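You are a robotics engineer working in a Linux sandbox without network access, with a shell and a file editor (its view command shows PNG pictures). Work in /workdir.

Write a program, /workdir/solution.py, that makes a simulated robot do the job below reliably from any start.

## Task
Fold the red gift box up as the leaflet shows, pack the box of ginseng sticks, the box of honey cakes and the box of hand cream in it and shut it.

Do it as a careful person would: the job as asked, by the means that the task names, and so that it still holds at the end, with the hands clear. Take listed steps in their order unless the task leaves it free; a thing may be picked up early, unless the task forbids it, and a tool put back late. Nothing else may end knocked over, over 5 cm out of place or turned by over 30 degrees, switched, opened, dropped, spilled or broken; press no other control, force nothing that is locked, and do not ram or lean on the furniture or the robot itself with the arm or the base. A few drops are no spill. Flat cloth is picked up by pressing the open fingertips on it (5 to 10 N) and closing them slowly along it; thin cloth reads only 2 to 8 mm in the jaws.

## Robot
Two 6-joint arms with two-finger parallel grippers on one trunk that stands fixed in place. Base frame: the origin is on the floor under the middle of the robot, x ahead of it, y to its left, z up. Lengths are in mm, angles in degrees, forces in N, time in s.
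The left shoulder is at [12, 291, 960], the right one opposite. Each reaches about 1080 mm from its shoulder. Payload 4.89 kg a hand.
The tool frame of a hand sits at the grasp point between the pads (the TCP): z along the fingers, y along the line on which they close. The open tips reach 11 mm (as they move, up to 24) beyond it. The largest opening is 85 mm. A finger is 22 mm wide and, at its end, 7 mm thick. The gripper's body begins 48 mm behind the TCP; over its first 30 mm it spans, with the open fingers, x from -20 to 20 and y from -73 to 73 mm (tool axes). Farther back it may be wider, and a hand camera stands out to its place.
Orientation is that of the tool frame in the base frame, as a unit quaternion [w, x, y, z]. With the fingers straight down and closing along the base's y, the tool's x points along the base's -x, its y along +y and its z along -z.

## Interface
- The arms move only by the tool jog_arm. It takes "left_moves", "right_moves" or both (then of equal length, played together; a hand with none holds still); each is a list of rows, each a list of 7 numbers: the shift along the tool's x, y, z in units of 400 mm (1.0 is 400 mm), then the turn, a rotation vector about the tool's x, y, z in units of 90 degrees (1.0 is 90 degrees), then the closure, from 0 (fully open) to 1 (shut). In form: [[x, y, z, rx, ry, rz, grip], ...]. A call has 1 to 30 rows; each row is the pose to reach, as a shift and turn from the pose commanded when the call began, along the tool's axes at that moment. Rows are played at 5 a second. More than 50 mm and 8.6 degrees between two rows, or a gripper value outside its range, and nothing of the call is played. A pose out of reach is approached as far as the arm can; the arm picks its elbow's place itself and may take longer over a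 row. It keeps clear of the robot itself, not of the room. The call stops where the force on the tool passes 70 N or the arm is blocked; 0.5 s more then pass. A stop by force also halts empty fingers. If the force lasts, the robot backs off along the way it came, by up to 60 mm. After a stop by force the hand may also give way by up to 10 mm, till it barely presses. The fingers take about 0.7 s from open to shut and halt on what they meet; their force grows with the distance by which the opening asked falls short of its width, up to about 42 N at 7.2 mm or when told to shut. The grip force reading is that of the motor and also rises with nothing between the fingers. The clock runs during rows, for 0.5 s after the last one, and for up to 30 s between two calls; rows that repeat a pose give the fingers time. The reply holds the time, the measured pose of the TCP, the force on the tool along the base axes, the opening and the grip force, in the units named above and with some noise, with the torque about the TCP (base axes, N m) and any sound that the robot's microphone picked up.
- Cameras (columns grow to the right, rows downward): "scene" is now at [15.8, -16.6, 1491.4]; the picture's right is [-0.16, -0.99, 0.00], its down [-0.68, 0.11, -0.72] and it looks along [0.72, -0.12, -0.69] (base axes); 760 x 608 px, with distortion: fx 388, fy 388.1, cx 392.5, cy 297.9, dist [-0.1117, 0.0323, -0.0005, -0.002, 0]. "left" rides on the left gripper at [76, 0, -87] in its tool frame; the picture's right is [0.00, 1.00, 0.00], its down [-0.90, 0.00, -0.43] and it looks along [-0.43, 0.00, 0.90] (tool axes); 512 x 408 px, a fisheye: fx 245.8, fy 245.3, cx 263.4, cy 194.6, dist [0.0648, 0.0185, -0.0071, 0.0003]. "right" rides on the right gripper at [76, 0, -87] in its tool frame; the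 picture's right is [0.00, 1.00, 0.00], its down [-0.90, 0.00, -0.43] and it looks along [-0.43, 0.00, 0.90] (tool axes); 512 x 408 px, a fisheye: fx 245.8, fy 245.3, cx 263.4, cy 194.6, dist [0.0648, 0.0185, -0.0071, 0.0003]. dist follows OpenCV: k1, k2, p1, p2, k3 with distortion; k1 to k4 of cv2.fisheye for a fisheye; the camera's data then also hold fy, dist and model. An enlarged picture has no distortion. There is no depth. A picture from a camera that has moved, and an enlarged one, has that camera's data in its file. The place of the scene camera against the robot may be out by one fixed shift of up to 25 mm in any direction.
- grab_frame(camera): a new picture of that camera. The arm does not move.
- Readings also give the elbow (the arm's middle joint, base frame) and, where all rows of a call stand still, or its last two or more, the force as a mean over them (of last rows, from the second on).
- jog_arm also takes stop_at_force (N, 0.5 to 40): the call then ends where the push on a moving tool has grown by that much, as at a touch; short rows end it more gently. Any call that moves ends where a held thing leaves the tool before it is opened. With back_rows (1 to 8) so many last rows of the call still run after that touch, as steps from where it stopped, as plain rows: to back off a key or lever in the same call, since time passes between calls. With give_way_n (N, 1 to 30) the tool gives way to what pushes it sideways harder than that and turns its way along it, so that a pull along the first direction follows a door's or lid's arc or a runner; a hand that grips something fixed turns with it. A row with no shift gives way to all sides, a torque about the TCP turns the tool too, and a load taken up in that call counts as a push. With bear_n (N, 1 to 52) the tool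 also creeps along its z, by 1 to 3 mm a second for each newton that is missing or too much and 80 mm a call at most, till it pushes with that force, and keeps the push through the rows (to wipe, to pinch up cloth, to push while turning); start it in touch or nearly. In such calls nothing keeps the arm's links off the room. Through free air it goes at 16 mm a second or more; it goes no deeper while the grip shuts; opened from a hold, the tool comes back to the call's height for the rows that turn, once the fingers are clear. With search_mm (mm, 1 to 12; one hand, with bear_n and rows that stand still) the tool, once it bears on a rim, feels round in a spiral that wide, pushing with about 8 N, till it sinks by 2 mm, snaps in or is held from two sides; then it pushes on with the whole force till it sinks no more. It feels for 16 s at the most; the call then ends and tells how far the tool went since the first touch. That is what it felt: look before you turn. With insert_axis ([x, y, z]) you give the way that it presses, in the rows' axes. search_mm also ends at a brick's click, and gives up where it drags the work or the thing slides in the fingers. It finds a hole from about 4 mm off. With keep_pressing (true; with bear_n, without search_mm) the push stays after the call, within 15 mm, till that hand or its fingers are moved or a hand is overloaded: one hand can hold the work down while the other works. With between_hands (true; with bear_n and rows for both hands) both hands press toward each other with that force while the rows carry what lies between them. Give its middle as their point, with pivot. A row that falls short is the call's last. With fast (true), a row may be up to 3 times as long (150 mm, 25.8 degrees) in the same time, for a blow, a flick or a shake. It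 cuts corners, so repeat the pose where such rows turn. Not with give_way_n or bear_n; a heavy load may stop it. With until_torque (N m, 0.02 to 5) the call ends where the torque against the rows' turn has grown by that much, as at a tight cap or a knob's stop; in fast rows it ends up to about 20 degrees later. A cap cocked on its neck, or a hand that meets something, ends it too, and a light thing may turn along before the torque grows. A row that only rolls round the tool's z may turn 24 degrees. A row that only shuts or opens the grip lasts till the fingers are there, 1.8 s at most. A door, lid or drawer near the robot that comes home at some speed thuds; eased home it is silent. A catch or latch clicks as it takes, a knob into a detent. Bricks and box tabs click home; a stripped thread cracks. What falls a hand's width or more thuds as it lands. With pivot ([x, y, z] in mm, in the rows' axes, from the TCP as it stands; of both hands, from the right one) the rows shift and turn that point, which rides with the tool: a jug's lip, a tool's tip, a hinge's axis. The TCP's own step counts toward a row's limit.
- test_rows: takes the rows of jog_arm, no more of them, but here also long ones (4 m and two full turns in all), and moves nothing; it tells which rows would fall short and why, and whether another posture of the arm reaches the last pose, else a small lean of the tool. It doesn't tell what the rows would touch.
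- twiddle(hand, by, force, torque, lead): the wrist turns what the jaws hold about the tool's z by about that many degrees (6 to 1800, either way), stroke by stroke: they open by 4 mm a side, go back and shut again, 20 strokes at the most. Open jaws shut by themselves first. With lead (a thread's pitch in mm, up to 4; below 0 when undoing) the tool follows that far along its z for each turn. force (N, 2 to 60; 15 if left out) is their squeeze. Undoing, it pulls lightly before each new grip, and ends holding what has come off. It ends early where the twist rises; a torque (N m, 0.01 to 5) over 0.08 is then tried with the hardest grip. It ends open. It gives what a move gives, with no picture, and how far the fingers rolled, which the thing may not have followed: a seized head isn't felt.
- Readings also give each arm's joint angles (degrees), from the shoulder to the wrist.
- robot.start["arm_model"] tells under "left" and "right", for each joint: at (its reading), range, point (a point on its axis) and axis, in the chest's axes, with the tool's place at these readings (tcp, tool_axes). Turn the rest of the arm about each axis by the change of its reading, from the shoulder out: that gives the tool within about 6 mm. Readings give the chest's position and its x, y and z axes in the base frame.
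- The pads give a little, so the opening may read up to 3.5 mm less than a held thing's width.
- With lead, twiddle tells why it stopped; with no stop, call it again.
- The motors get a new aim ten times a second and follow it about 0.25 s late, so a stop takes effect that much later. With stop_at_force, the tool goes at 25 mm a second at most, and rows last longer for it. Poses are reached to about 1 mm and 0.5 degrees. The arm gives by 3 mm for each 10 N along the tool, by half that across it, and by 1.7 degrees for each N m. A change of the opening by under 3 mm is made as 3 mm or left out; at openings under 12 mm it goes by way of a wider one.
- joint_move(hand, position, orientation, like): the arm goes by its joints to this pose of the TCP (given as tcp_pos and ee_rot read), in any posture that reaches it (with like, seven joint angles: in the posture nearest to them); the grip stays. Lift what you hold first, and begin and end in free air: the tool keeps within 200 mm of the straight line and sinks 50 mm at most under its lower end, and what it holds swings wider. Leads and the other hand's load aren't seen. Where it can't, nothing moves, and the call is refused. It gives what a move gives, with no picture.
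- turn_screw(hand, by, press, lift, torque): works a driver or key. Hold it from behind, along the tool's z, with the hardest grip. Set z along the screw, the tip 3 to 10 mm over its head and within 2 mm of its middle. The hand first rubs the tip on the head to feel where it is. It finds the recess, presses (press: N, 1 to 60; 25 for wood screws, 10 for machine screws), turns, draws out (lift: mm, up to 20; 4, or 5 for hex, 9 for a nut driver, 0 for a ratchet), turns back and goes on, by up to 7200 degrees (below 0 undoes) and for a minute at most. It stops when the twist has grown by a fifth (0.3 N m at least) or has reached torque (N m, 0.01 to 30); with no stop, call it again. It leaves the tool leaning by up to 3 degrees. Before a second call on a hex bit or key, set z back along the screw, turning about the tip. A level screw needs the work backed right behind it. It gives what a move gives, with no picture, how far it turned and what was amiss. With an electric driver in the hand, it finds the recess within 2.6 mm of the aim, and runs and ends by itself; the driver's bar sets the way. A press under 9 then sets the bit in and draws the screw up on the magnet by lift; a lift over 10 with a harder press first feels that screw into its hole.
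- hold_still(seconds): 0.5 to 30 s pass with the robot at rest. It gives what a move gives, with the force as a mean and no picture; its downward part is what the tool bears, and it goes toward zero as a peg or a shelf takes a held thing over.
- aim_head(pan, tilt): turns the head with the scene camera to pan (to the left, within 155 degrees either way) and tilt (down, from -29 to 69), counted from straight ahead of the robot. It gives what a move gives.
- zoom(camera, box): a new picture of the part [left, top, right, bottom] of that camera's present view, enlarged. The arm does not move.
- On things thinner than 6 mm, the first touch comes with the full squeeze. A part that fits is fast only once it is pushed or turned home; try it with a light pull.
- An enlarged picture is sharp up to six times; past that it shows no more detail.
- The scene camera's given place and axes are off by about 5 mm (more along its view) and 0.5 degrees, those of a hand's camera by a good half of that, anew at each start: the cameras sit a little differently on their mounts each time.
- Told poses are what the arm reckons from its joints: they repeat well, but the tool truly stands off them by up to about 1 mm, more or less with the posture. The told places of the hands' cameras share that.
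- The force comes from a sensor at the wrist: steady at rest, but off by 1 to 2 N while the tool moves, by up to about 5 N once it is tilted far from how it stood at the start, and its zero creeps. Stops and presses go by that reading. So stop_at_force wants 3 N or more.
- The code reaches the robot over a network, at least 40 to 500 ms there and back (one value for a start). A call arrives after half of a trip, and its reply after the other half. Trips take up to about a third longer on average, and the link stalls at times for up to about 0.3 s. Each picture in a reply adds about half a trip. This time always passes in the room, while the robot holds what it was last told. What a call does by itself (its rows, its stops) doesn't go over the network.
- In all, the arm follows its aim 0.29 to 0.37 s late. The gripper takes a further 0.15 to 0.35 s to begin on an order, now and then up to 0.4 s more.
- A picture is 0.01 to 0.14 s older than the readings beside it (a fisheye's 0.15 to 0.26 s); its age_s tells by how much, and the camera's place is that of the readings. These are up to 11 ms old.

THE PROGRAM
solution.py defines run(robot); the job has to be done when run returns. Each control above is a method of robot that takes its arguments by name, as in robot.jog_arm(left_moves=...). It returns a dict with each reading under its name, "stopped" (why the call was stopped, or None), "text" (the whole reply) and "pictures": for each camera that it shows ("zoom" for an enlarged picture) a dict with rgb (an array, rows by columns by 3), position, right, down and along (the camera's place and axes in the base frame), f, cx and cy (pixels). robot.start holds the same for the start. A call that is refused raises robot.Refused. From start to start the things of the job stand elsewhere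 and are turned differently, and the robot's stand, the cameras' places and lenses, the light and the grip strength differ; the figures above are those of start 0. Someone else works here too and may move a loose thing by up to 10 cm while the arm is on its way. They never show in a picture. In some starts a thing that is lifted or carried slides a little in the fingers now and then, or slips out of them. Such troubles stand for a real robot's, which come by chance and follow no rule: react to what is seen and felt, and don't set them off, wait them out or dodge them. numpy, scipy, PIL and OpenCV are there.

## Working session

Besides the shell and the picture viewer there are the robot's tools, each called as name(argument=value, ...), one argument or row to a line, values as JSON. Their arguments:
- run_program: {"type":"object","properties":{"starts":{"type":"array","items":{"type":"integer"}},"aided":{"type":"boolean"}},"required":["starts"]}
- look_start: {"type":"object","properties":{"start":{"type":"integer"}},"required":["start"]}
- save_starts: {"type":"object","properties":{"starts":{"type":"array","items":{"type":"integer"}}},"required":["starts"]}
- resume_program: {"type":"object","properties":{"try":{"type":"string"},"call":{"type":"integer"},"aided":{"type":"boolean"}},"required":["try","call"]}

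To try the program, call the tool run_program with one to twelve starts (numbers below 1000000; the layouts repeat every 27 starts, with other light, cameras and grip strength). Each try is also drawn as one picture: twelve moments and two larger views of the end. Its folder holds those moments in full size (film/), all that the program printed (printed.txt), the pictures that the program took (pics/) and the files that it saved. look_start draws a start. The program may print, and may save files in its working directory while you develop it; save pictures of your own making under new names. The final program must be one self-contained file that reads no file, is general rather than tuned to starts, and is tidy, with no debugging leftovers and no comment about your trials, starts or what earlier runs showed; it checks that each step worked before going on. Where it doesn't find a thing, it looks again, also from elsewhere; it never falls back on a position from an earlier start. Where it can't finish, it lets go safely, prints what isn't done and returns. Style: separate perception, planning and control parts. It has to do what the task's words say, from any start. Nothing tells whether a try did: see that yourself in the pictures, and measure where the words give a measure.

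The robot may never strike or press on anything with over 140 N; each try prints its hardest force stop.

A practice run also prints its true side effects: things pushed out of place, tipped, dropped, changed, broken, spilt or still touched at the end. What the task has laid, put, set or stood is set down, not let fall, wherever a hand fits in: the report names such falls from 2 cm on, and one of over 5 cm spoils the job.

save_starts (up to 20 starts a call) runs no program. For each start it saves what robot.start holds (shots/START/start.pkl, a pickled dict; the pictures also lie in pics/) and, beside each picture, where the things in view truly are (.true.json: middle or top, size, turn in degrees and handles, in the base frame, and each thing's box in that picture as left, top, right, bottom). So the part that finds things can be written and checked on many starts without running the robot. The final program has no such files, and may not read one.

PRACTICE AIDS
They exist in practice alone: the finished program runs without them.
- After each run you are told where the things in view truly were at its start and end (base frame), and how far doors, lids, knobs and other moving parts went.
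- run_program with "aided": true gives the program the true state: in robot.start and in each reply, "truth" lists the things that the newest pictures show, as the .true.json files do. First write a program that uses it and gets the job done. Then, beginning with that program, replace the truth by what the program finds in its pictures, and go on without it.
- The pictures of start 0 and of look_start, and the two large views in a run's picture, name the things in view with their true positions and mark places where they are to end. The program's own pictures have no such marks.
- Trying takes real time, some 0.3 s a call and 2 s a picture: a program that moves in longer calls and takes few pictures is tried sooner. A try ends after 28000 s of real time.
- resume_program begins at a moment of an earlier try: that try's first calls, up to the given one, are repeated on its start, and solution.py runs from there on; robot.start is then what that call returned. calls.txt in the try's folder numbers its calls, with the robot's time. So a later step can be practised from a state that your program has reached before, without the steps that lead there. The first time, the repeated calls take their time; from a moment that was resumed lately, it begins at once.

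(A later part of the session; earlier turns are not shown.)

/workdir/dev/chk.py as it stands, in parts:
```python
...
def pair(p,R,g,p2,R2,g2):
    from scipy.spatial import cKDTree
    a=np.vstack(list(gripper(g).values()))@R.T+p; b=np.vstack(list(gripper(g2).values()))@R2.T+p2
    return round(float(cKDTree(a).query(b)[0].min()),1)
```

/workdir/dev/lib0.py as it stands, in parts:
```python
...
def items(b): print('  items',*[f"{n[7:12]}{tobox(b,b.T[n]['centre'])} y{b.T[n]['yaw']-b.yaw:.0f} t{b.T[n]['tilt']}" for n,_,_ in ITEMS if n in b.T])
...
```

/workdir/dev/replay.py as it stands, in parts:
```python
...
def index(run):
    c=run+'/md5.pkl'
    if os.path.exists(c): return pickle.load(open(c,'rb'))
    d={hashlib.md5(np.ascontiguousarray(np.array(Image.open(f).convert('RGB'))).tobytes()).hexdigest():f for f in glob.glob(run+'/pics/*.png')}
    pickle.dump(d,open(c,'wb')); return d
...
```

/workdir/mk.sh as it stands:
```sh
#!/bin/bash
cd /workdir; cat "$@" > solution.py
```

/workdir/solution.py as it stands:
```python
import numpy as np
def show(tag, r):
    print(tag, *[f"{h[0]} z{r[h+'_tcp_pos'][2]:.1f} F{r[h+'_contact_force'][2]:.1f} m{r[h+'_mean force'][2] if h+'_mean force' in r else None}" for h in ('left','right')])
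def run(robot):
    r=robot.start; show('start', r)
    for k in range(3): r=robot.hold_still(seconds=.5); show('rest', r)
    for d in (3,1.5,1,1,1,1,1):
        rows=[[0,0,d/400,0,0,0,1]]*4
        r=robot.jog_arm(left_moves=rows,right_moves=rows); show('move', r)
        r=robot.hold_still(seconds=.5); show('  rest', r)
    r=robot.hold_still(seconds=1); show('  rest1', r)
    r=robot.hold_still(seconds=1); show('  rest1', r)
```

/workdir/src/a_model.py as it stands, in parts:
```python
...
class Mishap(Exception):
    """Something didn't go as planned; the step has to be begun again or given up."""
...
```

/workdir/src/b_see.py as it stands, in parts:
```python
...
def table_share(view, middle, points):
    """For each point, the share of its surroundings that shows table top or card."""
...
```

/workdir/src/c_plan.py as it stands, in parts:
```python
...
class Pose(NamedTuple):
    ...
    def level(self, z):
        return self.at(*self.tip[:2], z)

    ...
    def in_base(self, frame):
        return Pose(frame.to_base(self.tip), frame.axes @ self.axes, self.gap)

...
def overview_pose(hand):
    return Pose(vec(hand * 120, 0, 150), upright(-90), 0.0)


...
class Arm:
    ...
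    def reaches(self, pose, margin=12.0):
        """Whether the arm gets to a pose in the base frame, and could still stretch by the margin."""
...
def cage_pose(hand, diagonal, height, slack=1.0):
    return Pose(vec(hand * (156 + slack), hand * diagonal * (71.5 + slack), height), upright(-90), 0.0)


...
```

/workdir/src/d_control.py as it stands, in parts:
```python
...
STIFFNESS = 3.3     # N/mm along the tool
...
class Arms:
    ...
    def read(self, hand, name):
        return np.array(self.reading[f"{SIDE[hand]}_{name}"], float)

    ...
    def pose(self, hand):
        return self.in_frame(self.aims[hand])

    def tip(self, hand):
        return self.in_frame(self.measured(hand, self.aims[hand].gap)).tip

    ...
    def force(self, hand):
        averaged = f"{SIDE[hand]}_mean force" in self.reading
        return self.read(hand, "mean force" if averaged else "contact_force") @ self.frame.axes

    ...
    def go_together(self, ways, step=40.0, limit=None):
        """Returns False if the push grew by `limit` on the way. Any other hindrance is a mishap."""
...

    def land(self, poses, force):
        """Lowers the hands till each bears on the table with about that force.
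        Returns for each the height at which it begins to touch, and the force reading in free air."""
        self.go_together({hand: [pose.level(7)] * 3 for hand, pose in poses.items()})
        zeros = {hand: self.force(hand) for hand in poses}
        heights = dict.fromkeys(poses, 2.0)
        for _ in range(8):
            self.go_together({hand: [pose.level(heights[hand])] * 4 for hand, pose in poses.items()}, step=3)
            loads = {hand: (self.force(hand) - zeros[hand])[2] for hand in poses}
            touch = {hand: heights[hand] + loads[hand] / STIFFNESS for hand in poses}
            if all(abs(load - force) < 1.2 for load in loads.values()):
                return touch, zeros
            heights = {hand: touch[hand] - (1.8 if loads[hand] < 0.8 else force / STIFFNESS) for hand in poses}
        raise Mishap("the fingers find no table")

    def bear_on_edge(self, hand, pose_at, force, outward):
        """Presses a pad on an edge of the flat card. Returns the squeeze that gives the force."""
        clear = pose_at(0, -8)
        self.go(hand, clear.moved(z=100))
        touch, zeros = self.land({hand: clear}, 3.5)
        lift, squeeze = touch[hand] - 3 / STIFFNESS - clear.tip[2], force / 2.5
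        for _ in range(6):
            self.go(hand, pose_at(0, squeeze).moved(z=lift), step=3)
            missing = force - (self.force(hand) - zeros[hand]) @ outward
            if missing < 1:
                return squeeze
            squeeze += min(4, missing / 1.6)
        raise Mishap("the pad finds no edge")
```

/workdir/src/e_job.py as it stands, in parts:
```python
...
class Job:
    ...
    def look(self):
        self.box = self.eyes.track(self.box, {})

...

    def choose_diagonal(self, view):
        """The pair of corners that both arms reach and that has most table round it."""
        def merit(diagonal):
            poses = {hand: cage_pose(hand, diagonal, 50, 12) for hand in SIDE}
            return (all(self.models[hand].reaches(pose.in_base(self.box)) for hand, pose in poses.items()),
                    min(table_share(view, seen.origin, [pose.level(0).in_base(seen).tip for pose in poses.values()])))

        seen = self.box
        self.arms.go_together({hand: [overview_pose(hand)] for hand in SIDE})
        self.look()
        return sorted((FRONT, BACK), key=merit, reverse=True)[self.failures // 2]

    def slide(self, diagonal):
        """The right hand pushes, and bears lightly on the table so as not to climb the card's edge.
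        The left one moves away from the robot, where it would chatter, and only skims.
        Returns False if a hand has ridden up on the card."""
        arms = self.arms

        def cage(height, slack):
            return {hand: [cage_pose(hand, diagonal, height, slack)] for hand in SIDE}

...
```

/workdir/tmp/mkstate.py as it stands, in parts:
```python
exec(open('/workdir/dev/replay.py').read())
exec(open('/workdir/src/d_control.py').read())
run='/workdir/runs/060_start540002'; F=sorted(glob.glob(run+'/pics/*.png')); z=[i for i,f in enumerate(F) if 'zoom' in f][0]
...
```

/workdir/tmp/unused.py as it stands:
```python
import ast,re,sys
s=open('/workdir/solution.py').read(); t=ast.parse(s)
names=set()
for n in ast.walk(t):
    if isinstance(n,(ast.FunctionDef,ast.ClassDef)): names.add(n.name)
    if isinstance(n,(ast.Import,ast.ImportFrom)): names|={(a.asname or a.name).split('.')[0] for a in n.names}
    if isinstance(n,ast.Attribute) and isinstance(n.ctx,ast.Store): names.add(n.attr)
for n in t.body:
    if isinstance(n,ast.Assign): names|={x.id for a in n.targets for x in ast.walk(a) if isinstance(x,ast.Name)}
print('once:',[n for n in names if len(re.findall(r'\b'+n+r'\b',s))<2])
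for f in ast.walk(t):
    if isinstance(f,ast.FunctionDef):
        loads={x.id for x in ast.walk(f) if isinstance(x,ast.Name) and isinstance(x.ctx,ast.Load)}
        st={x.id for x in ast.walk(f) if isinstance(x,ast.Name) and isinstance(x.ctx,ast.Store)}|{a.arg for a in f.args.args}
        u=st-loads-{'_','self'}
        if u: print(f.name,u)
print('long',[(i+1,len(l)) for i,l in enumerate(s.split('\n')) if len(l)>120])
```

resume_program(
  try="071_start540065",
  call=28,
)

```text
start 540065: the program ran to its end; ended at 82 s after 19 calls; force stops 0; side effects: none; picture: runs/073_start540065/film.png
truly, at the start (base frame, mm): red gift box middle [758.0, -101.0, 726.0], turned -20.0 degrees; box of ginseng sticks middle [961.0, -424.0, 737.0], turned -41.0 degrees; red gift box inside top [759.0, -97.0, 728.0], turned -20.0 degrees; box of honey cakes middle [1022.0, -355.0, 737.0], turned -41.0 degrees; box of hand cream middle [1083.0, -286.0, 737.0], turned -41.0 degrees; red gift box left inner wall middle [554.0, -25.0, 726.0], turned to 0.0 degrees (shut 90.0, open 0.0); red gift box left wall top middle [592.0, -39.0, 726.0], turned to 0.0 degrees (shut 90.0, open 0.0); red gift box left outer wall middle [630.0, -53.0, 726.0], turned to -0.0 degrees (shut 90.0, open 0.0); red gift box left back ear middle [677.0, 31.0, 726.0], turned to 0.0 degrees (shut 90.0, open 0.0); red gift box left lid wing middle [717.0, 119.0, 726.0], turned to 0.0 degrees (shut 90.0, open 0.0); red gift box left front ear middle [611.0, -147.0, 726.0], turned to -0.0 degrees (shut 90.0, open 0.0); red gift box back wall middle [792.0, -10.0, 726.0], turned to -0.0 degrees (shut 90.0, open 0.0); red gift box lid middle [825.0, 79.0, 726.0], turned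 to -0.0 degrees (shut 90.0, open 0.0); red gift box front wall middle [724.0, -191.0, 726.0], turned to 0.0 degrees (shut 90.0, open 0.0); red gift box tuck flap middle [857.0, 164.0, 726.0], turned to -0.0 degrees (shut 90.0, open 0.0); red gift box right front ear middle [838.0, -232.0, 726.0], turned to -0.0 degrees (shut 90.0, open 0.0)
truly, at the end (base frame, mm): red gift box middle [758.0, -101.0, 726.0], turned -20.0 degrees; box of ginseng sticks middle [961.0, -424.0, 737.0], turned -41.0 degrees; red gift box inside top [759.0, -97.0, 728.0], turned -20.0 degrees; box of honey cakes middle [1022.0, -355.0, 737.0], turned -41.0 degrees; box of hand cream middle [1083.0, -286.0, 737.0], turned -41.0 degrees; red gift box left back ear middle [677.0, 31.0, 726.0], turned to 0.0 degrees (shut 90.0, open 0.0); red gift box right front ear middle [838.0, -232.0, 726.0], turned to -0.0 degrees (shut 90.0, open 0.0); red gift box left wall top middle [592.0, -39.0, 726.0], turned to 0.0 degrees (shut 90.0, open 0.0); red gift box left outer wall middle [630.0, -53.0, 726.0], turned to -0.0 degrees (shut 90.0, open 0.0); red gift box right wall top middle [923.0, -163.0, 726.0], turned to 0.0 degrees (shut 90.0, open 0.0); red gift box right outer wall middle [885.0, -148.0, 726.0], turned to -0.0 degrees (shut 90.0, open 0.0); red gift box left inner wall middle [554.0, -25.0, 726.0], turned to 0.0 degrees (shut 90.0, open 0.0); red gift box right inner wall middle [961.0, -177.0, 726.0], turned to 0.0 degrees (shut 90.0, open 0.0); red gift box left lid wing middle [717.0, 119.0, 726.0], turned to 0.0 degrees (shut 90.0, open 0.0); red gift box back wall middle [792.0, -10.0, 726.0], turned to -0.0 degrees (shut 90.0, open 0.0); red gift box front wall middle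 [724.0, -191.0, 726.0], turned to 0.0 degrees (shut 90.0, open 0.0)
truly, parts that move: red gift box left inner wall turns from 90 (shut) to 0 (open) degrees: 0 at the start, 0 to 0 on the way, 0 at the end; red gift box left wall top turns from 90 (shut) to 0 (open) degrees: 0 at the start, 0 to 0 on the way, 0 at the end; red gift box left outer wall turns from 90 (shut) to 0 (open) degrees: -0 at the start, -0 to -0 on the way, -0 at the end; red gift box left back ear turns from 90 (shut) to 0 (open) degrees: 0 at the start, 0 to 0 on the way, 0 at the end; red gift box left lid wing turns from 90 (shut) to 0 (open) degrees: 0 at the start, 0 to 0 on the way, 0 at the end; red gift box left front ear turns from 90 (shut) to 0 (open) degrees: -0 at the start, -0 to -0 on the way, -0 at the end; red gift box back wall turns from 90 (shut) to 0 (open) degrees: -0 at the start, -0 to -0 on the way, -0 at the end; red gift box lid turns from 90 (shut) to 0 (open) degrees: -0 at the start, -0 to -0 on the way, -0 at the end
start l z758.2 F0.0 m-0.48 r z758.2 F-0.5 m-0.25
rest l z758.3 F0.0 m-0.04 r z758.3 F-0.5 m-0.42
rest l z758.3 F0.1 m-0.06 r z758.3 F-0.1 m-0.41
rest l z758.3 F0.0 m-0.07 r z758.3 F-0.4 m-0.38
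move l z755.4 F0.1 m0.1 r z755.2 F0.2 m0.17
  rest l z755.4 F-0.3 m0.1 r z755.2 F0.4 m0.24
move l z753.4 F-0.2 m0.13 r z753.4 F0.5 m0.54
  rest l z753.4 F0.2 m0.14 r z753.5 F0.6 m0.62
move l z752.4 F0.0 m0.15 r z752.3 F1.1 m1.02
  rest l z752.5 F0.4 m0.16 r z752.3 F1.2 m1.08
move l z751.6 F0.2 m0.33 r z751.4 F0.6 m0.77
  rest l z751.6 F0.2 m0.37 r z751.4 F0.7 m0.7
move l z750.4 F0.1 m0.38 r z750.3 F0.4 m0.43
  rest l z750.4 F0.1 m0.38 r z750.3 F0.6 m0.49
move l z749.4 F0.6 m0.18 r z749.4 F0.9 m0.65
  rest l z749.4 F-0.1 m0.15 r z749.4 F0.7 m0.67
move l z749.1 F2.0 m1.73 r z748.7 F2.0 m1.86
  rest l z749.1 F1.8 m1.97 r z748.7 F1.9 m2.08
  rest1 l z749.1 F2.2 m2.0 r z748.7 F2.2 m2.09
  rest1 l z749.1 F2.1 m2.03 r z748.7 F2.1 m2.08
```

```bash
cd /workdir && python3 - <<'E'
p='src/d_control.py'; s=open(p).read()
a=s.index('    def land(self, poses, force):'); b=s.index('    def bear_on_edge(')
s=s[:a]+'''    def land(self, poses, force):
        """Lowers the hands till the table holds each one up, then eases them to about that force.
        Returns for each the height at which it begins to touch, and the force reading in free air."""
        self.go_together({hand: [pose.level(7)] * 3 for hand, pose in poses.items()})
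        zeros = {hand: self.force(hand) for hand in poses}
        heights, touch = dict.fromkeys(poses, 1.0), {}
        for _ in range(9):
            self.go_together({hand: [pose.level(heights[hand])] * 4 for hand, pose in poses.items()}, step=3)
            if len(touch) == len(poses):
                return touch, zeros
            for hand in poses.keys() - touch.keys():
                load, height = (self.force(hand) - zeros[hand])[2], self.tip(hand)[2]
                if load > 3 and height > heights[hand] + 0.8:       # the force reading alone drifts too much
                    touch[hand], heights[hand] = height, height - force / STIFFNESS
                else:
                    heights[hand] -= 1.3
        raise Mishap("the fingers find no table")

'''+s[b:]
open(p,'w').write(s)
p='src/e_job.py'; s=open(p).read()
old=s[s.index('    def choose_diagonal('):s.index('    def slide(self')]
new='''    def choose_diagonal(self, view):
        """The pair of corners that both arms reach and that has most table round it; in the end the other pair."""
        def in_reach(diagonal):
            return all(self.models[hand].reaches(cage_pose(hand, diagonal, 50, 12).in_base(self.box)) for hand in SIDE)

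        def merit(diagonal):
            corners = [cage_pose(hand, diagonal, 0, 12).in_base(seen).tip for hand in SIDE]
            return in_reach(diagonal), min(table_share(view, seen.origin, corners))

        seen = self.box
        self.arms.go_together({hand: [overview_pose(hand)] for hand in SIDE})
        self.look()
        best, other = sorted((FRONT, BACK), key=merit, reverse=True)
        return other if self.failures > 1 and in_reach(other) else best

'''
s=s.replace(old,new); open(p,'w').write(s)
E
grep -n "def level" -A3 src/c_plan.py; ./mk.sh src/*.py && python3 tmp/unused.py; echo "STOP_AFTER = 1" > dev/x.py && ./mk.sh src/*.py dev/hook.py dev/x.py
```

```text
27:    def level(self, z):
28-        return self.at(*self.tip[:2], z)
29-
30-    def moved(self, x=0.0, y=0.0, z=0.0):
once: ['run']
long []
```

run_program(
  starts=[540065,540037],
  aided=true,
)

```text
start 540065: the program ran to its end; ended at 108 s after 58 calls; force stops 0; side effects: gift box is still touched; picture: runs/074_start540065/film.png
truly, at the start (base frame, mm): red gift box middle [758.0, -101.0, 726.0], turned -20.0 degrees; box of ginseng sticks middle [961.0, -424.0, 737.0], turned -41.0 degrees; red gift box inside top [759.0, -97.0, 728.0], turned -20.0 degrees; box of honey cakes middle [1022.0, -355.0, 737.0], turned -41.0 degrees; box of hand cream middle [1083.0, -286.0, 737.0], turned -41.0 degrees; red gift box left inner wall middle [554.0, -25.0, 726.0], turned to 0.0 degrees (shut 90.0, open 0.0); red gift box left wall top middle [592.0, -39.0, 726.0], turned to 0.0 degrees (shut 90.0, open 0.0); red gift box left outer wall middle [630.0, -53.0, 726.0], turned to -0.0 degrees (shut 90.0, open 0.0); red gift box left back ear middle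 [677.0, 31.0, 726.0], turned to 0.0 degrees (shut 90.0, open 0.0); red gift box left lid wing middle [717.0, 119.0, 726.0], turned to 0.0 degrees (shut 90.0, open 0.0); red gift box left front ear middle [611.0, -147.0, 726.0], turned to -0.0 degrees (shut 90.0, open 0.0); red gift box back wall middle [792.0, -10.0, 726.0], turned to -0.0 degrees (shut 90.0, open 0.0); red gift box lid middle [825.0, 79.0, 726.0], turned to -0.0 degrees (shut 90.0, open 0.0); red gift box front wall middle [724.0, -191.0, 726.0], turned to 0.0 degrees (shut 90.0, open 0.0); red gift box tuck flap middle [857.0, 164.0, 726.0], turned to -0.0 degrees (shut 90.0, open 0.0); red gift box right front ear middle [838.0, -232.0, 726.0], turned to -0.0 degrees (shut 90.0, open 0.0)
truly, at the end (base frame, mm): red gift box middle [585.0, 57.0, 726.0], turned -89.0 degrees; box of ginseng sticks middle [961.0, -424.0, 737.0], turned -41.0 degrees; red gift box inside top [589.0, 57.0, 728.0], turned -89.0 degrees; box of honey cakes middle [1022.0, -355.0, 737.0], turned -41.0 degrees; box of hand cream middle [1083.0, -286.0, 737.0], turned -41.0 degrees; red gift box back wall middle [681.0, 59.0, 726.0], turned to 0.0 degrees (shut 90.0, open 0.0); red gift box front wall middle [490.0, 55.0, 737.0], turned to 16.5 degrees (shut 90.0, open 0.0); red gift box right outer wall middle [588.0, -79.0, 727.0], turned to 0.1 degrees (shut 90.0, open 0.0); red gift box right back ear middle [682.0, -62.0, 727.0], turned to 0.0 degrees (shut 90.0, open 0.0); red gift box left outer wall middle [582.0, 193.0, 727.0], turned to 0.1 degrees (shut 90.0, open 0.0); red gift box left back ear middle [677.0, 180.0, 727.0], turned to 0.3 degrees (shut 90.0, open 0.0); red gift box right front ear middle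 [494.0, -67.0, 737.0], turned to 0.1 degrees (shut 90.0, open 0.0); red gift box left front ear middle [488.0, 176.0, 737.0], turned to 0.2 degrees (shut 90.0, open 0.0); red gift box lid middle [776.0, 61.0, 727.0], turned to -0.0 degrees (shut 90.0, open 0.0); red gift box right wall top middle [589.0, -120.0, 727.0], turned to 0.0 degrees (shut 90.0, open 0.0); red gift box left wall top middle [581.0, 234.0, 727.0], turned to 0.0 degrees (shut 90.0, open 0.0)
truly, parts that move: red gift box left inner wall turns from 90 (shut) to 0 (open) degrees: 0 at the start, 0 to 0 on the way, 0 at the end; red gift box left wall top turns from 90 (shut) to 0 (open) degrees: 0 at the start, 0 to 0 on the way, 0 at the end; red gift box left outer wall turns from 90 (shut) to 0 (open) degrees: -0 at the start, -0 to 0.1 on the way, 0.1 at the end; red gift box left back ear turns from 90 (shut) to 0 (open) degrees: 0 at the start, 0 to 0.3 on the way, 0.3 at the end; red gift box left lid wing turns from 90 (shut) to 0 (open) degrees: 0 at the start, 0 to 0 on the way, 0 at the end; red gift box left front ear turns from 90 (shut) to 0 (open) degrees: -0 at the start, -0 to 0.2 on the way, 0.2 at the end; red gift box back wall turns from 90 (shut) to 0 (open) degrees: -0 at the start, -0 to -0 on the way, 0 at the end; red gift box lid turns from 90 (shut) to 0 (open) degrees: -0 at the start, -0 to -0 on the way, -0 at the end
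Not done: raise the lid end; fold up the front wall; fold up the back wall; turn in the right front ear; turn in the right back ear; turn in the left front ear; turn in the left back ear; set the front and back walls upright; raise the left outer wall; lock the left inner wall; raise the right outer wall; lock the right inner wall; pack the box of ginseng sticks; pack the box of honey cakes; pack the box of hand cream; turn in the right wing; turn in the left wing; crease the flap; shut the lid

start 540037: the program ran to its end; ended at 83 s after 58 calls; force stops 0; side effects: gift box is still touched; picture: runs/074_start540037/film.png
truly, at the start (base frame, mm): red gift box middle [681.0, -91.0, 726.0], turned -13.0 degrees; box of ginseng sticks middle [962.0, -438.0, 737.0], turned -26.0 degrees; red gift box inside top [682.0, -87.0, 728.0], turned -13.0 degrees; box of honey cakes middle [1001.0, -355.0, 737.0], turned -26.0 degrees; box of hand cream middle [1041.0, -272.0, 737.0], turned -26.0 degrees; red gift box left back ear middle [583.0, 28.0, 726.0], turned to 0.0 degrees (shut 90.0, open 0.0); red gift box left lid wing middle [610.0, 121.0, 726.0], turned to 0.0 degrees (shut 90.0, open 0.0); red gift box left wall top middle [508.0, -53.0, 726.0], turned to 0.0 degrees (shut 90.0, open 0.0); red gift box left outer wall middle [548.0, -61.0, 726.0], turned to -0.0 degrees (shut 90.0, open 0.0); red gift box left inner wall middle [469.0, -44.0, 726.0], turned to 0.0 degrees (shut 90.0, open 0.0); red gift box back wall middle [702.0, 3.0, 726.0], turned to -0.0 degrees (shut 90.0, open 0.0); red gift box left front ear middle [542.0, -157.0, 726.0], turned to -0.0 degrees (shut 90.0, open 0.0); red gift box lid middle [722.0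, 96.0, 726.0], turned to -0.0 degrees (shut 90.0, open 0.0); red gift box front wall middle [660.0, -185.0, 726.0], turned to 0.0 degrees (shut 90.0, open 0.0); red gift box tuck flap middle [742.0, 185.0, 726.0], turned to -0.0 degrees (shut 90.0, open 0.0); red gift box right lid wing middle [835.0, 71.0, 726.0], turned to 0.0 degrees (shut 90.0, open 0.0)
truly, at the end (base frame, mm): red gift box middle [586.0, 56.0, 726.0], turned -89.0 degrees; box of ginseng sticks middle [962.0, -438.0, 737.0], turned -26.0 degrees; red gift box inside top [590.0, 56.0, 728.0], turned -89.0 degrees; box of honey cakes middle [1001.0, -355.0, 737.0], turned -26.0 degrees; box of hand cream middle [1041.0, -272.0, 737.0], turned -26.0 degrees; red gift box back wall middle [683.0, 58.0, 726.0], turned to 0.0 degrees (shut 90.0, open 0.0); red gift box front wall middle [492.0, 55.0, 737.0], turned to 15.7 degrees (shut 90.0, open 0.0); red gift box right outer wall middle [588.0, -80.0, 727.0], turned to 0.0 degrees (shut 90.0, open 0.0); red gift box left outer wall middle [584.0, 192.0, 727.0], turned to 0.4 degrees (shut 90.0, open 0.0); red gift box right back ear middle [683.0, -64.0, 727.0], turned to 0.0 degrees (shut 90.0, open 0.0); red gift box left back ear middle [680.0, 179.0, 727.0], turned to 0.2 degrees (shut 90.0, open 0.0); red gift box right front ear middle [494.0, -66.0, 736.0], turned to 0.1 degrees (shut 90.0, open 0.0); red gift box left front ear middle [491.0, 176.0, 736.0], turned to 0.0 degrees (shut 90.0, open 0.0); red gift box lid middle [778.0, 59.0, 727.0], turned to -0.0 degrees (shut 90.0, open 0.0); red gift box right wall top middle [589.0, -120.0, 727.0], turned to -0.0 degrees (shut 90.0, open 0.0); red gift box left wall top middle [584.0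, 233.0, 727.0], turned to -0.0 degrees (shut 90.0, open 0.0)
truly, parts that move: red gift box left back ear turns from 90 (shut) to 0 (open) degrees: 0 at the start, 0 to 0.2 on the way, 0.2 at the end; red gift box left lid wing turns from 90 (shut) to 0 (open) degrees: 0 at the start, 0 to 0 on the way, 0 at the end; red gift box left wall top turns from 90 (shut) to 0 (open) degrees: 0 at the start, 0 to 0 on the way, -0 at the end; red gift box left outer wall turns from 90 (shut) to 0 (open) degrees: -0 at the start, -0 to 0.4 on the way, 0.4 at the end; red gift box left inner wall turns from 90 (shut) to 0 (open) degrees: 0 at the start, 0 to 0 on the way, 0 at the end; red gift box back wall turns from 90 (shut) to 0 (open) degrees: -0 at the start, -0 to -0 on the way, 0 at the end; red gift box left front ear turns from 90 (shut) to 0 (open) degrees: -0 at the start, -0 to -0 on the way, 0 at the end; red gift box lid turns from 90 (shut) to 0 (open) degrees: -0 at the start, -0 to -0 on the way, -0 at the end
Not done: raise the lid end; fold up the front wall; fold up the back wall; turn in the right front ear; turn in the right back ear; turn in the left front ear; turn in the left back ear; set the front and back walls upright; raise the left outer wall; lock the left inner wall; raise the right outer wall; lock the right inner wall; pack the box of ginseng sticks; pack the box of honey cakes; pack the box of hand cream; turn in the right wing; turn in the left wing; crease the flap; shut the lid
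```

```bash
cd /workdir && for r in 540065 540037; do grep -E "land|slide|bear_on|crease_front|!! Could" runs/074_start$r/log.txt | sed -E 's/ g[0-9]+//g; s/\|.*//; s/ +/ /g' | awk '/STEP 1/{c=1} {if(c) sub(/l\[[^]]*\] F\[[^]]*\]/,""); print}' | cut -c1-130; done
```

```text
== STEP 0 after call 0 t=0.0 real=0: slide the blank to the workplace
#5 slide:10 l[-168.5 83.7 44.9] F[0. 0.2 0.2] r[168.2 -84. 45.5] F[0.6 0. 0.6] 
#8 land:3 l[-168.6 83.7 7. ] F[ 0.5 0.4 -0.2] r[168.1 -83.9 7. ] F[0.9 0. 0.1] 
#9 land:7 l[-168.3 84. 1.4] F[0.3 0.4 0. ] r[168. -84. 0.9] F[ 0.8 -0. 0.9] 
#10 land:7 l[-168.5 83.7 -0.4] F[0. 0.6 0.6] r[168.2 -83.8 0.1] F[ 0.5 -0.3 0.8] 
#11 land:7 l[-168.7 83.8 -1.4] F[0.1 0.5 0.5] r[168.2 -83.9 -2. ] F[ 0.5 -0.4 0.6] 
#12 land:7 l[-168.7 83.8 -1.8] F[-0.3 0.8 2.8] r[168.2 -83.9 -2.2] F[ 0.8 -0.3 2.4] 
#13 land:7 l[-168.6 83.8 -1.8] F[0.1 0.8 3.1] r[168.2 -83.9 -2.2] F[ 0.4 -0.6 4.9] 
#14 land:7 l[-168.6 83.8 -1.8] F[-0. 0.8 3.3] r[168.2 -83.9 -2.2] F[ 1. -0.3 3.2] 
#15 slide:19 l[-158. 73. -1.7] F[0.4 0.5 0. ] r[157.2 -72.8 -2.2] F[ 1.5 -1.6 3. ] 
#16 slide:24 l[-226. 84.1 -1.2] F[-0.5 0.6 -0.3] r[ 87.6 -60.8 -2. ] F[ 2.6 -1.3 3.1] 
#17 slide:24 l[-226.7 84.4 -1.5] F[-0.3 1. 0. ] r[ 88. -61. -2.2] F[ 3.3 -0.7 3.3] 
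#18 slide:24 l[-226.7 84.3 -0.8] F[0.8 0.7 0.2] r[ 87.9 -60.6 -2.1] F[ 3.2 -1.8 2.7] 
#19 slide:24 l[-129.6 122.4 -0.9] F[-0.3 0.2 -0.2] r[ 118.2 -120. -2.2] F[1.9 1.2 3.8] 
#20 slide:24 l[-120.4 124.5 -1.3] F[-0.8 0.5 -0.3] r[ 120.1 -124.7 -2.4] F[2.7 1.3 3.7] 
#21 slide:24 l[-149.5 152.9 -1.1] F[-0.9 -0.4 0.6] r[ 90.7 -96.9 -2. ] F[3.1 0. 3.4] 
#22 slide:24 l[-162.5 97.3 -1.3] F[0. 0.3 0.3] r[132.1 -84.9 -2.1] F[2.7 0.6 3.4] 
#23 slide:28 l[-160.2 74.8 1.9] F[-0.5 0. -0.7] r[159.5 -75.5 2. ] F[-0.5 0.4 0.1] 
#24 slide:29 l[-161.9 76.6 59.9] F[-0.5 0. -0.1] r[162.1 -77.2 59.6] F[ 0.6 1.4 -0.7] 
#48 bear_on_edge:3 l[ 4.8 18. 4.8] F[-8.3 -1.9 23. ] r[ 26.1 -125.4 102.5] F[ 0.8 -0.1 0.6] 
#49 land:3 l[ 4.9 18. 4.8] F[-8.7 -2. 23.8] r[ 26.6 -125.1 7.8] F[0.5 0.6 0.7] 
#50 land:7 l[ 4.9 18. 4.7] F[-8.6 -1.8 23.5] r[ 26.1 -124.8 2.7] F[0.8 0.4 4. ] 
#51 land:7 l[ 4.9 18. 4.7] F[-8.6 -1.8 23.5] r[ 26.1 -124.8 2.7] F[0.8 0.5 4.1] 
#52 bear_on_edge:7 l[ 5. 18.1 4.7] F[-8.7 -1.5 23. ] r[ 26.1 -114.7 2.6] F[ 2.8 -11. 6.4] 
#53 bear_on_edge:7 l[ 5. 18.3 4.6] F[-8.5 -0.1 22.5] r[ 26.5 -114.5 2.5] F[ 3.8 -12.7 6.9] 
#54 crease_front:9 l[ 5. 18.9 4.3] F[-7.9 2.1 21.2] r[ 27.1 -96. 48.8] F[ 3.4 -10.6 3.5] 
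== STEP 0 after call 0 t=0.0 real=0: slide the blank to the workplace
#5 slide:10 l[-167.3 83.3 45.4] F[0.7 0.2 0.1] r[168.1 -84.1 45.1] F[ 0.2 0.1 -0.1] 
#8 land:3 l[-167.9 83.3 7.3] F[ 0.7 0.2 -0.1] r[168.4 -83.6 7.3] F[0.3 0.2 0. ] 
#9 land:7 l[-167.5 83.1 1. ] F[0.3 0.2 1.1] r[168.2 -83.6 1.1] F[-0.5 0.1 0.7] 
#10 land:7 l[-167.5 83.1 1. ] F[-0.3 0.4 3.5] r[168.3 -83.5 0.2] F[-0.2 0.1 0.6] 
#11 land:7 l[-167.5 83.1 1. ] F[0. 0.4 3.6] r[168.1 -83.5 -0.3] F[-0.7 -0.4 2.9] 
#12 land:7 l[-167.5 83.1 1. ] F[0.3 0.4 3.5] r[168.1 -83.5 -0.3] F[-1.1 -0.6 5.3] 
#13 land:7 l[-167.5 83.1 1. ] F[0. 0.4 3.8] r[168. -83.6 -0.3] F[-0.3 -0.2 1.8] 
#14 slide:19 l[-156.9 72.3 1.1] F[0. 0. 0.2] r[156.8 -72.6 -0.3] F[0.2 0.6 0.4] 
#15 slide:24 l[-218.8 104.7 1.5] F[ 0.9 -0.2 0.1] r[ 95.5 -40.2 -0.1] F[0.6 0.3 0.1] 
#16 slide:24 l[-218.8 104.4 1.6] F[ 0.6 -0.1 0. ] r[ 96.2 -40.8 0. ] F[0.3 0.3 0.1] 
#17 slide:24 l[-129.4 123.3 1.5] F[0.7 0.4 0.2] r[ 119.3 -117.4 -0.3] F[0.5 0.4 4.5] 
#18 slide:24 l[-119.9 123.7 1.8] F[ 0. 0.5 -0.7] r[ 121.6 -123.5 0. ] F[1.5 1.4 3.3] 
#19 slide:24 l[-132.3 140.4 1.4] F[-1.4 0.3 0.2] r[ 108.2 -108. -0.1] F[ 3. -0.4 4.7] 
#20 slide:24 l[-161.9 132.8 1.9] F[-1. 0.6 0.1] r[ 99.1 -94.3 0. ] F[ 2.2 -0.5 4.3] 
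#21 slide:28 l[-159.4 76. 5. ] F[ 0.3 0.2 -0.1] r[159.1 -75.4 4. ] F[0. 0.4 0.5] 
#22 slide:29 l[-162.1 77.9 59.9] F[-0.4 0.6 -0.4] r[162.2 -77.2 60.1] F[-0.5 0.5 0.5] 
#46 bear_on_edge:3 l[ 4.8 19.5 5.1] F[-8.1 -0.3 25.4] r[ 25.5 -124.5 102.8] F[-0.3 0.9 1.2] 
#47 land:3 l[ 4.8 19.5 5.1] F[-8.6 -1. 26. ] r[ 25.7 -124.5 7.5] F[-0.8 0.9 0.6] 
#48 land:7 l[ 4.8 19.5 5.1] F[-8.7 -0.7 25.8] r[ 25.5 -124.7 2.6] F[-0.5 0.9 3.1] 
#49 land:7 l[ 4.8 19.5 5. ] F[-8.6 -0.6 25.7] r[ 25.4 -125.1 2.3] F[-0.1 0.8 5.2] 
#50 land:7 l[ 4.8 19.5 5. ] F[-8.6 -0.7 25.7] r[ 25.4 -124.9 2.5] F[-0.2 1.2 3.2] 
#51 bear_on_edge:7 l[ 4.8 19.6 5. ] F[-8.4 0.3 25. ] r[ 25.6 -114.7 2.2] F[ 0.2 -9.1 4.8] 
#52 bear_on_edge:7 l[ 4.9 20. 4.8] F[-8.7 2. 23.4] r[ 26.4 -113.1 2.3] F[ 2.2 -11.1 3.1] 
#53 bear_on_edge:7 l[ 5. 20.6 4.7] F[-8.6 3.7 22.4] r[ 26.6 -112.2 2.3] F[ 4.4 -14.1 4.9] 
#54 crease_front:9 l[ 5.1 21. 4.4] F[-8.3 5.2 21.6] r[ 26.6 -95.2 48.1] F[ 3. -10.7 4.9] 
```

```bash
cd /workdir && ./mk.sh src/*.py && python3 tmp/unused.py && python3 dev/dry.py 3 | tail -5; diff <(cat bak/solution068.py) solution.py; wc solution.py
```

```text
once: ['run']
long []
0 slide the blank to the workplace 0 0s
Could not slide the blank to the workplace: the fingers find no table
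Could not slide the blank to the workplace: the fingers find no table
Could not slide the blank to the workplace: the fingers find no table
Could not slide the blank to the workplace: the fingers find no table
1230c1230
<         """Lowers the hands till each bears on the table with about that force.
---
>         """Lowers the hands till the table holds each one up, then eases them to about that force.
1234,1235c1234,1235
<         heights = dict.fromkeys(poses, 2.0)
<         for _ in range(8):
---
>         heights, touch = dict.fromkeys(poses, 1.0), {}
>         for _ in range(9):
1237,1239c1237
<             loads = {hand: (self.force(hand) - zeros[hand])[2] for hand in poses}
<             touch = {hand: heights[hand] + loads[hand] / STIFFNESS for hand in poses}
<             if all(abs(load - force) < 1.2 for load in loads.values()):
---
>             if len(touch) == len(poses):
1241c1239,1244
<             heights = {hand: touch[hand] - (1.8 if loads[hand] < 0.8 else force / STIFFNESS) for hand in poses}
---
>             for hand in poses.keys() - touch.keys():
>                 load, height = (self.force(hand) - zeros[hand])[2], self.tip(hand)[2]
>                 if load > 3 and height > heights[hand] + 0.8:       # the force reading alone drifts too much
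>                     touch[hand], heights[hand] = height, height - force / STIFFNESS
>                 else:
>                     heights[hand] -= 1.3
1424c1427,1430
<         """The pair of corners that both arms reach and that has most table round it."""
---
>         """The pair of corners that both arms reach and that has most table round it; in the end the other pair."""
>         def in_reach(diagonal):
>             return all(self.models[hand].reaches(cage_pose(hand, diagonal, 50, 12).in_base(self.box)) for hand in SIDE)
> 
1426,1428c1432,1433
<             poses = {hand: cage_pose(hand, diagonal, 50, 12) for hand in SIDE}
<             return (all(self.models[hand].reaches(pose.in_base(self.box)) for hand, pose in poses.items()),
<                     min(table_share(view, seen.origin, [pose.level(0).in_base(seen).tip for pose in poses.values()])))
---
>             corners = [cage_pose(hand, diagonal, 0, 12).in_base(seen).tip for hand in SIDE]
>             return in_reach(diagonal), min(table_share(view, seen.origin, corners))
1433c1438,1439
<         return sorted((FRONT, BACK), key=merit, reverse=True)[self.failures // 2]
---
>         best, other = sorted((FRONT, BACK), key=merit, reverse=True)
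>         return other if self.failures > 1 and in_reach(other) else best
 1832  9919 84757 solution.pyTraceback (most recent call last):
  File "/workdir/dev/dry.py", line 65, in <module>
    assert job.attempt(name,step)
           ~~~~~~~~~~~^^^^^^^^^^^
AssertionError
```

```bash
cd /workdir && cat dev/dry.py; sed -n 1150,1275p solution.py; grep -n "\.land(" solution.py
```

```text
import sys,pickle,json,glob
sys.path.insert(0,'dev')
exec(''.join(open(f).read() for f in sorted(glob.glob('src/*.py'))))
import chk,kin
np.set_printoptions(precision=0,suppress=True,linewidth=220)
N=int(sys.argv[1]); VERB=sys.argv[2:] 
st=pickle.load(open(f'shots/{N}/start.pkl','rb')); T={t['name']:t for t in json.load(open(f'shots/{N}/pics/000_scene.true.json'))['things']}
K={h:kin.Kin(st['arm_model'][h]) for h in('left','right')}
SH={'front':'F','back':'B','lid':'L','flap':'T'}
for s in SIDE.values(): SH.update({f'{s} front ear':s[0]+'fe',f'{s} back ear':s[0]+'be',f'{s} wing':s[0]+'w',f'{s} outer':s[0]+'o',f'{s} strip':s[0]+'t',f'{s} inner':s[0]+'i'})
def foot(p,a,q,b):
    t=np.linalg.lstsq(np.stack([a,-b],1),q-p,rcond=None)[0]; return p+a*t[0]
def arm(h,q):
    p,R,P,A=K[h].fk(q); W2=foot(P[4],A[4],P[5],A[5]); W1=foot(P[3],A[3],P[4],A[4]); S=foot(P[0],A[0],P[1],A[1])
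    n=A[3]*np.sign(A[3]@(W1-S)); Fe=W1-n*127; E=P[2]+n*((Fe-P[2])@n); u=(W2-W1)/100
    seg=[(p-R[:,2]*150,W2-R[:,2]*20,42),(W1-u*20,W2,42),(Fe-n*20,W1,42),(E,Fe,42),(E,E-n*0+n*130,60)]
    return np.array([(*(a+(b-a)*t),r) for a,b,r in seg for t in np.linspace(0,1,8)])
class Robot:
    Refused = ValueError
    start=st; n=0; t=0
    def __init__(s):
        s.q={h:K[h].at.copy() for h in K}; s.p={h:(np.array(st[h+'_tcp_pos']),Rotation.from_quat(np.roll(st[h+'_ee_rot'],-1)).as_matrix(),85.) for h in K}
    def reply(s):
        r=dict(stopped=None,text='heard: click')
        for h,(p,R,g) in s.p.items():
            r[h+'_tcp_pos']=p; r[h+'_ee_rot']=np.roll(Rotation.from_matrix(R).as_quat(),1); low=(p+R[:,2]*tip_reach(g))[2]-11*abs(R[2,0])-(g/2+7)*abs(R[2,1])-725-(3 if job.held and SIDE[job.held.hand]==h else 0)
            r[h+'_contact_force']=vec(0,0,3.4*max(0,-low)); r[h+'_finger_gap']=g+7 if g in(46,44,34) or abs(g-round(g))<1e-6 and round(g) in(46,44,34) and h=='right' else 9.6 if g<1 else g
        return r
    def hold_still(s,seconds): s.t+=seconds; return s.reply()
    def jog_arm(s,stop_at_force=None,**m):
        s.n+=1; fr=sys._getframe(1)
        while fr.f_code.co_name in('go','go_together','wait','set_gap','play'): fr=fr.f_back
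        tag=f'{fr.f_code.co_name}:{fr.f_lineno-fr.f_code.co_firstlineno}'; p0=dict(s.p); n=len(next(iter(m.values()))); assert n<=30; s.t+=n*.2+.5
        best={}; pair=999; err=0; box=job.box; A={SH[k]:v for k,v in box.folds.items() if k in SH}
        for i in range(n):
            for k,rows in m.items():
                h=k[:-6]; r=np.array(rows[i]); p,R,_=p0[h]; p1=p+R@r[:3]*400; R1=R@Rotation.from_rotvec(r[3:6]*90,degrees=True).as_matrix()
                assert np.linalg.norm(p1-s.p[h][0])<50 and np.degrees(Rotation.from_matrix(s.p[h][1].T@R1).magnitude())<8.6 and 0<=r[6]<=1
                s.p[h]=(p1,R1,85*(1-r[6])); s.q[h],e=K[h].ik(p1,R1,s.q[h],40); err=max(err,e)
                if VERB and (tag.split(':')[0] in VERB or VERB==['all']):
                    for d,part,pn in chk.clear(box.from_base(p1),box.axes.T@R1,s.p[h][2],A,skip=('table',))[:6]:
                        if pn!='table' and d<best.get(pn,(12,))[0]: best[pn]=(d,part,i)
            if i%2==0 or i==n-1:
                F=[np.vstack([arm(h,s.q[h]),np.pad(np.vstack(list(chk.gripper(s.p[h][2]).values()))[::5]@s.p[h][1].T+s.p[h][0],((0,0),(0,1)))]) for h in K]
                pair=min(pair,(np.linalg.norm(F[0][:,None,:3]-F[1][:,:3],axis=2)-F[0][:,None,3]-F[1][:,3]).min())
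        if err>1 or pair<25 or best: print(' ',s.n,tag,list(m),f'rows{n}',f'IKERR{err:.0f} {s.q}' if err>1 else '',f'pair{pair:.0f}' if pair<25 else '',*[f'{pn}-{v[1]}:{v[0]:.0f}@{v[2]}' for pn,v in best.items()])
        return s.reply()
Eyes.find_blank=lambda s,e:(Box(vec(*T['red gift box']['centre'][:2],725),T['red gift box']['yaw']),View('scene',st['pictures']['scene'],np.zeros(6)))
Eyes.aim=lambda s,p:None; Eyes.track=lambda s,b,d:b; Eyes.box_views=lambda s,b:[]; Eyes.calibrate=lambda s,b,v:b; Eyes.sees_in_box=lambda *a:True
SP={g.name:Spot(vec(*T[g.name]['centre'][:2],746),T[g.name]['yaw']) for g in GOODS}
Eyes.spot_from_head=lambda s,g,m,r:SP[g.name]; Eyes.spot_from_hand=lambda s,h,g,m:SP[g.name]
_bn=Job.put_down
def bn(s,g,sp): print('  fetch',g[3:]); _bn(s,g,sp); SP[g.good.name]=sp
Job.put_down=bn; Eyes.sees_past=lambda *a:True
def boe(s,hand,pose_at,force,out):
    s.go(hand,pose_at(0,-8).moved(z=100)); s.land({hand:pose_at(0,-8)},3.5); s.go(hand,pose_at(0,force/1.6)); return force/1.6
Arms.bear_on_edge=boe
robot=Robot(); job=Job(robot)
import os
only=os.environ.get('ONLY')
for k,(name,step) in enumerate(job.steps()):
    if only and str(k) not in only.split(','): continue
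    if not only: print(k,name,robot.n,f'{robot.t:.0f}s')
    if os.environ.get('SHIFT') and k==int(os.environ['AT']): job.box=replace(job.box,origin=job.box.origin+vec(*map(float,os.environ['SHIFT'].split(',')),0))
    assert job.attempt(name,step)

    def gap(self, hand):
        return float(self.read(hand, "finger_gap"))

    def force(self, hand):
        averaged = f"{SIDE[hand]}_mean force" in self.reading
        return self.read(hand, "mean force" if averaged else "contact_force") @ self.frame.axes

    def is_loaded(self, hand):
        return np.linalg.norm(self.force(hand)) > 3.5

    def take(self, reply):
        self.reading = reply
        self.clicks += sum(line.count("click") for line in reply["text"].splitlines() if line.startswith("heard"))

    def wait(self, seconds):
        self.take(self.robot.hold_still(seconds=seconds))

    def go(self, hand, *poses, **options):
        return self.go_together({hand: poses}, **options)

    def go_together(self, ways, step=40.0, limit=None):
        """Returns False if the push grew by `limit` on the way. Any other hindrance is a mishap."""
        ways = {hand: [Aim(pose.tcp, pose.axes, pose.gap) for pose in (p.in_base(self.frame) for p in way)]
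                for hand, way in ways.items()}
        while any(ways.values()):
            self.recover_aims()
            ways = {hand: rows_between(self.aims[hand], way, step) for hand, way in ways.items() if way}
            resting = {hand: [aim] for hand, aim in self.aims.items() if hand not in ways and self.is_loaded(hand)}
            count = min(max(map(len, ways.values())), ROWS_PER_CALL)
            played, stop = self.play({hand: (way + way[-1:] * count)[:count] for hand, way in ways.items()}, limit)
            touched = "as much as was asked" in stop
            if stop and not touched and "left the tool" not in stop:
                raise Mishap(stop)
            if stop and resting:
                self.play(resting)
            if touched:
                return False
            ways = {hand: way[min(played, len(way) - bool(stop)):] for hand, way in ways.items()}
        return True

    def play(self, rows, limit=None):
        """One call of jog_arm. Returns how many rows were played, and why it stopped if it did.
        A stop makes the robot forget what both hands were aiming at."""
        moves = {f"{SIDE[hand]}_moves": [jog_row(self.aims[hand], aim) for aim in aims] for hand, aims in rows.items()}
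        self.take(self.robot.jog_arm(**moves, **({"stop_at_force": limit} if limit else {})))
        shortfall = re.search(r"\w+ hand out of reach.*", self.reading["text"])
        stop = self.reading["stopped"] or (shortfall[0] if shortfall else "")
        row = re.search(r"row (\d+)", stop)
        played = int(row[1]) if row else max(map(len, rows.values()))
        self.aims.update({hand: aims[played - 1] for hand, aims in rows.items()})
        if stop:
            self.aims = {hand: self.measured(hand, aim.gap) for hand, aim in self.aims.items()}
            self.unsure = set(SIDE)
        return played, stop

    def recover_aims(self):
        """A hand at rest in free air stands where it is commanded."""
        if not all(map(self.is_loaded, self.unsure)):
            self.wait(0.5)
            for hand in [hand for hand in self.unsure if not self.is_loaded(hand)]:
                self.aims[hand] = self.measured(hand, self.aims[hand].gap)
                self.unsure.remove(hand)

    def set_gap(self, hand, gap):
        self.go(hand, *[self.pose(hand).opened(gap)] * 4)

    def press(self, hand, contact, force):
        """Bears down with the force where the fingers are expected to touch at the pose `contact`."""
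        zero = self.force(hand)
        self.go(hand, contact.moved(z=6))
        pose = contact.moved(z=-force / 3.6)
        for _ in range(4):
            self.go(hand, pose, step=3)
            excess = self.force(hand) - zero - force * Z
            if np.linalg.norm(excess) < 0.12 * force + 1:
                break
            pose = pose.moved(*(excess / STIFFNESS))

    def land(self, poses, force):
        """Lowers the hands till the table holds each one up, then eases them to about that force.
        Returns for each the height at which it begins to touch, and the force reading in free air."""
        self.go_together({hand: [pose.level(7)] * 3 for hand, pose in poses.items()})
        zeros = {hand: self.force(hand) for hand in poses}
        heights, touch = dict.fromkeys(poses, 1.0), {}
        for _ in range(9):
            self.go_together({hand: [pose.level(heights[hand])] * 4 for hand, pose in poses.items()}, step=3)
            if len(touch) == len(poses):
                return touch, zeros
            for hand in poses.keys() - touch.keys():
                load, height = (self.force(hand) - zeros[hand])[2], self.tip(hand)[2]
                if load > 3 and height > heights[hand] + 0.8:       # the force reading alone drifts too much
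                    touch[hand], heights[hand] = height, height - force / STIFFNESS
                else:
                    heights[hand] -= 1.3
        raise Mishap("the fingers find no table")

    def bear_on_edge(self, hand, pose_at, force, outward):
        """Presses a pad on an edge of the flat card. Returns the squeeze that gives the force."""
        clear = pose_at(0, -8)
        self.go(hand, clear.moved(z=100))
        touch, zeros = self.land({hand: clear}, 3.5)
        lift, squeeze = touch[hand] - 3 / STIFFNESS - clear.tip[2], force / 2.5
        for _ in range(6):
            self.go(hand, pose_at(0, squeeze).moved(z=lift), step=3)
            missing = force - (self.force(hand) - zeros[hand]) @ outward
            if missing < 1:
                return squeeze
            squeeze += min(4, missing / 1.6)
        raise Mishap("the pad finds no edge")


# ======================================================================================
# The job
# ======================================================================================

TRIES = 4


class Job:
    def __init__(self, robot):
        self.home = Box(WORKPLACE + ROUGH_TABLE_HEIGHT * Z, WORKPLACE_YAW)
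        self.eyes, self.arms = Eyes(robot), Arms(robot, self.home)
        self.models = {hand: Arm(robot.start["arm_model"][name], robot.start["chest position"])
                       for hand, name in SIDE.items()}
        self.held = None        # the hold that keeps the box still
1251:        touch, zeros = self.land({hand: clear}, 3.5)
1456:        touch, zeros = arms.land({hand: way[0] for hand, way in cage(0, 12).items()}, 2.5)
```

```bash
cd /workdir && python3 - <<'E'
s=open('dev/dry.py').read()
s=s.replace("Arms.bear_on_edge=boe","Arms.bear_on_edge=boe\ndef ld(s,poses,force):\n    s.go_together({h:[p.level(7)] for h,p in poses.items()}); s.go_together({h:[p.level(-force/STIFFNESS)] for h,p in poses.items()}); return dict.fromkeys(poses,0.),{h:np.zeros(3) for h in poses}\nArms.land=ld")
open('dev/dry.py','w').write(s)
E
timeout 100 python3 dev/dry.py 3 | tail -4; cp solution.py bak/solution075.py; rm -rf bak/src075; cp -r src bak/src075; grep -c "log.txt\|STOP_AFTER" solution.py
```

```text
17 turn in the right wing 176 414s
18 turn in the left wing 186 448s
19 crease the flap 198 484s
20 shut the lid 204 507s
0
```

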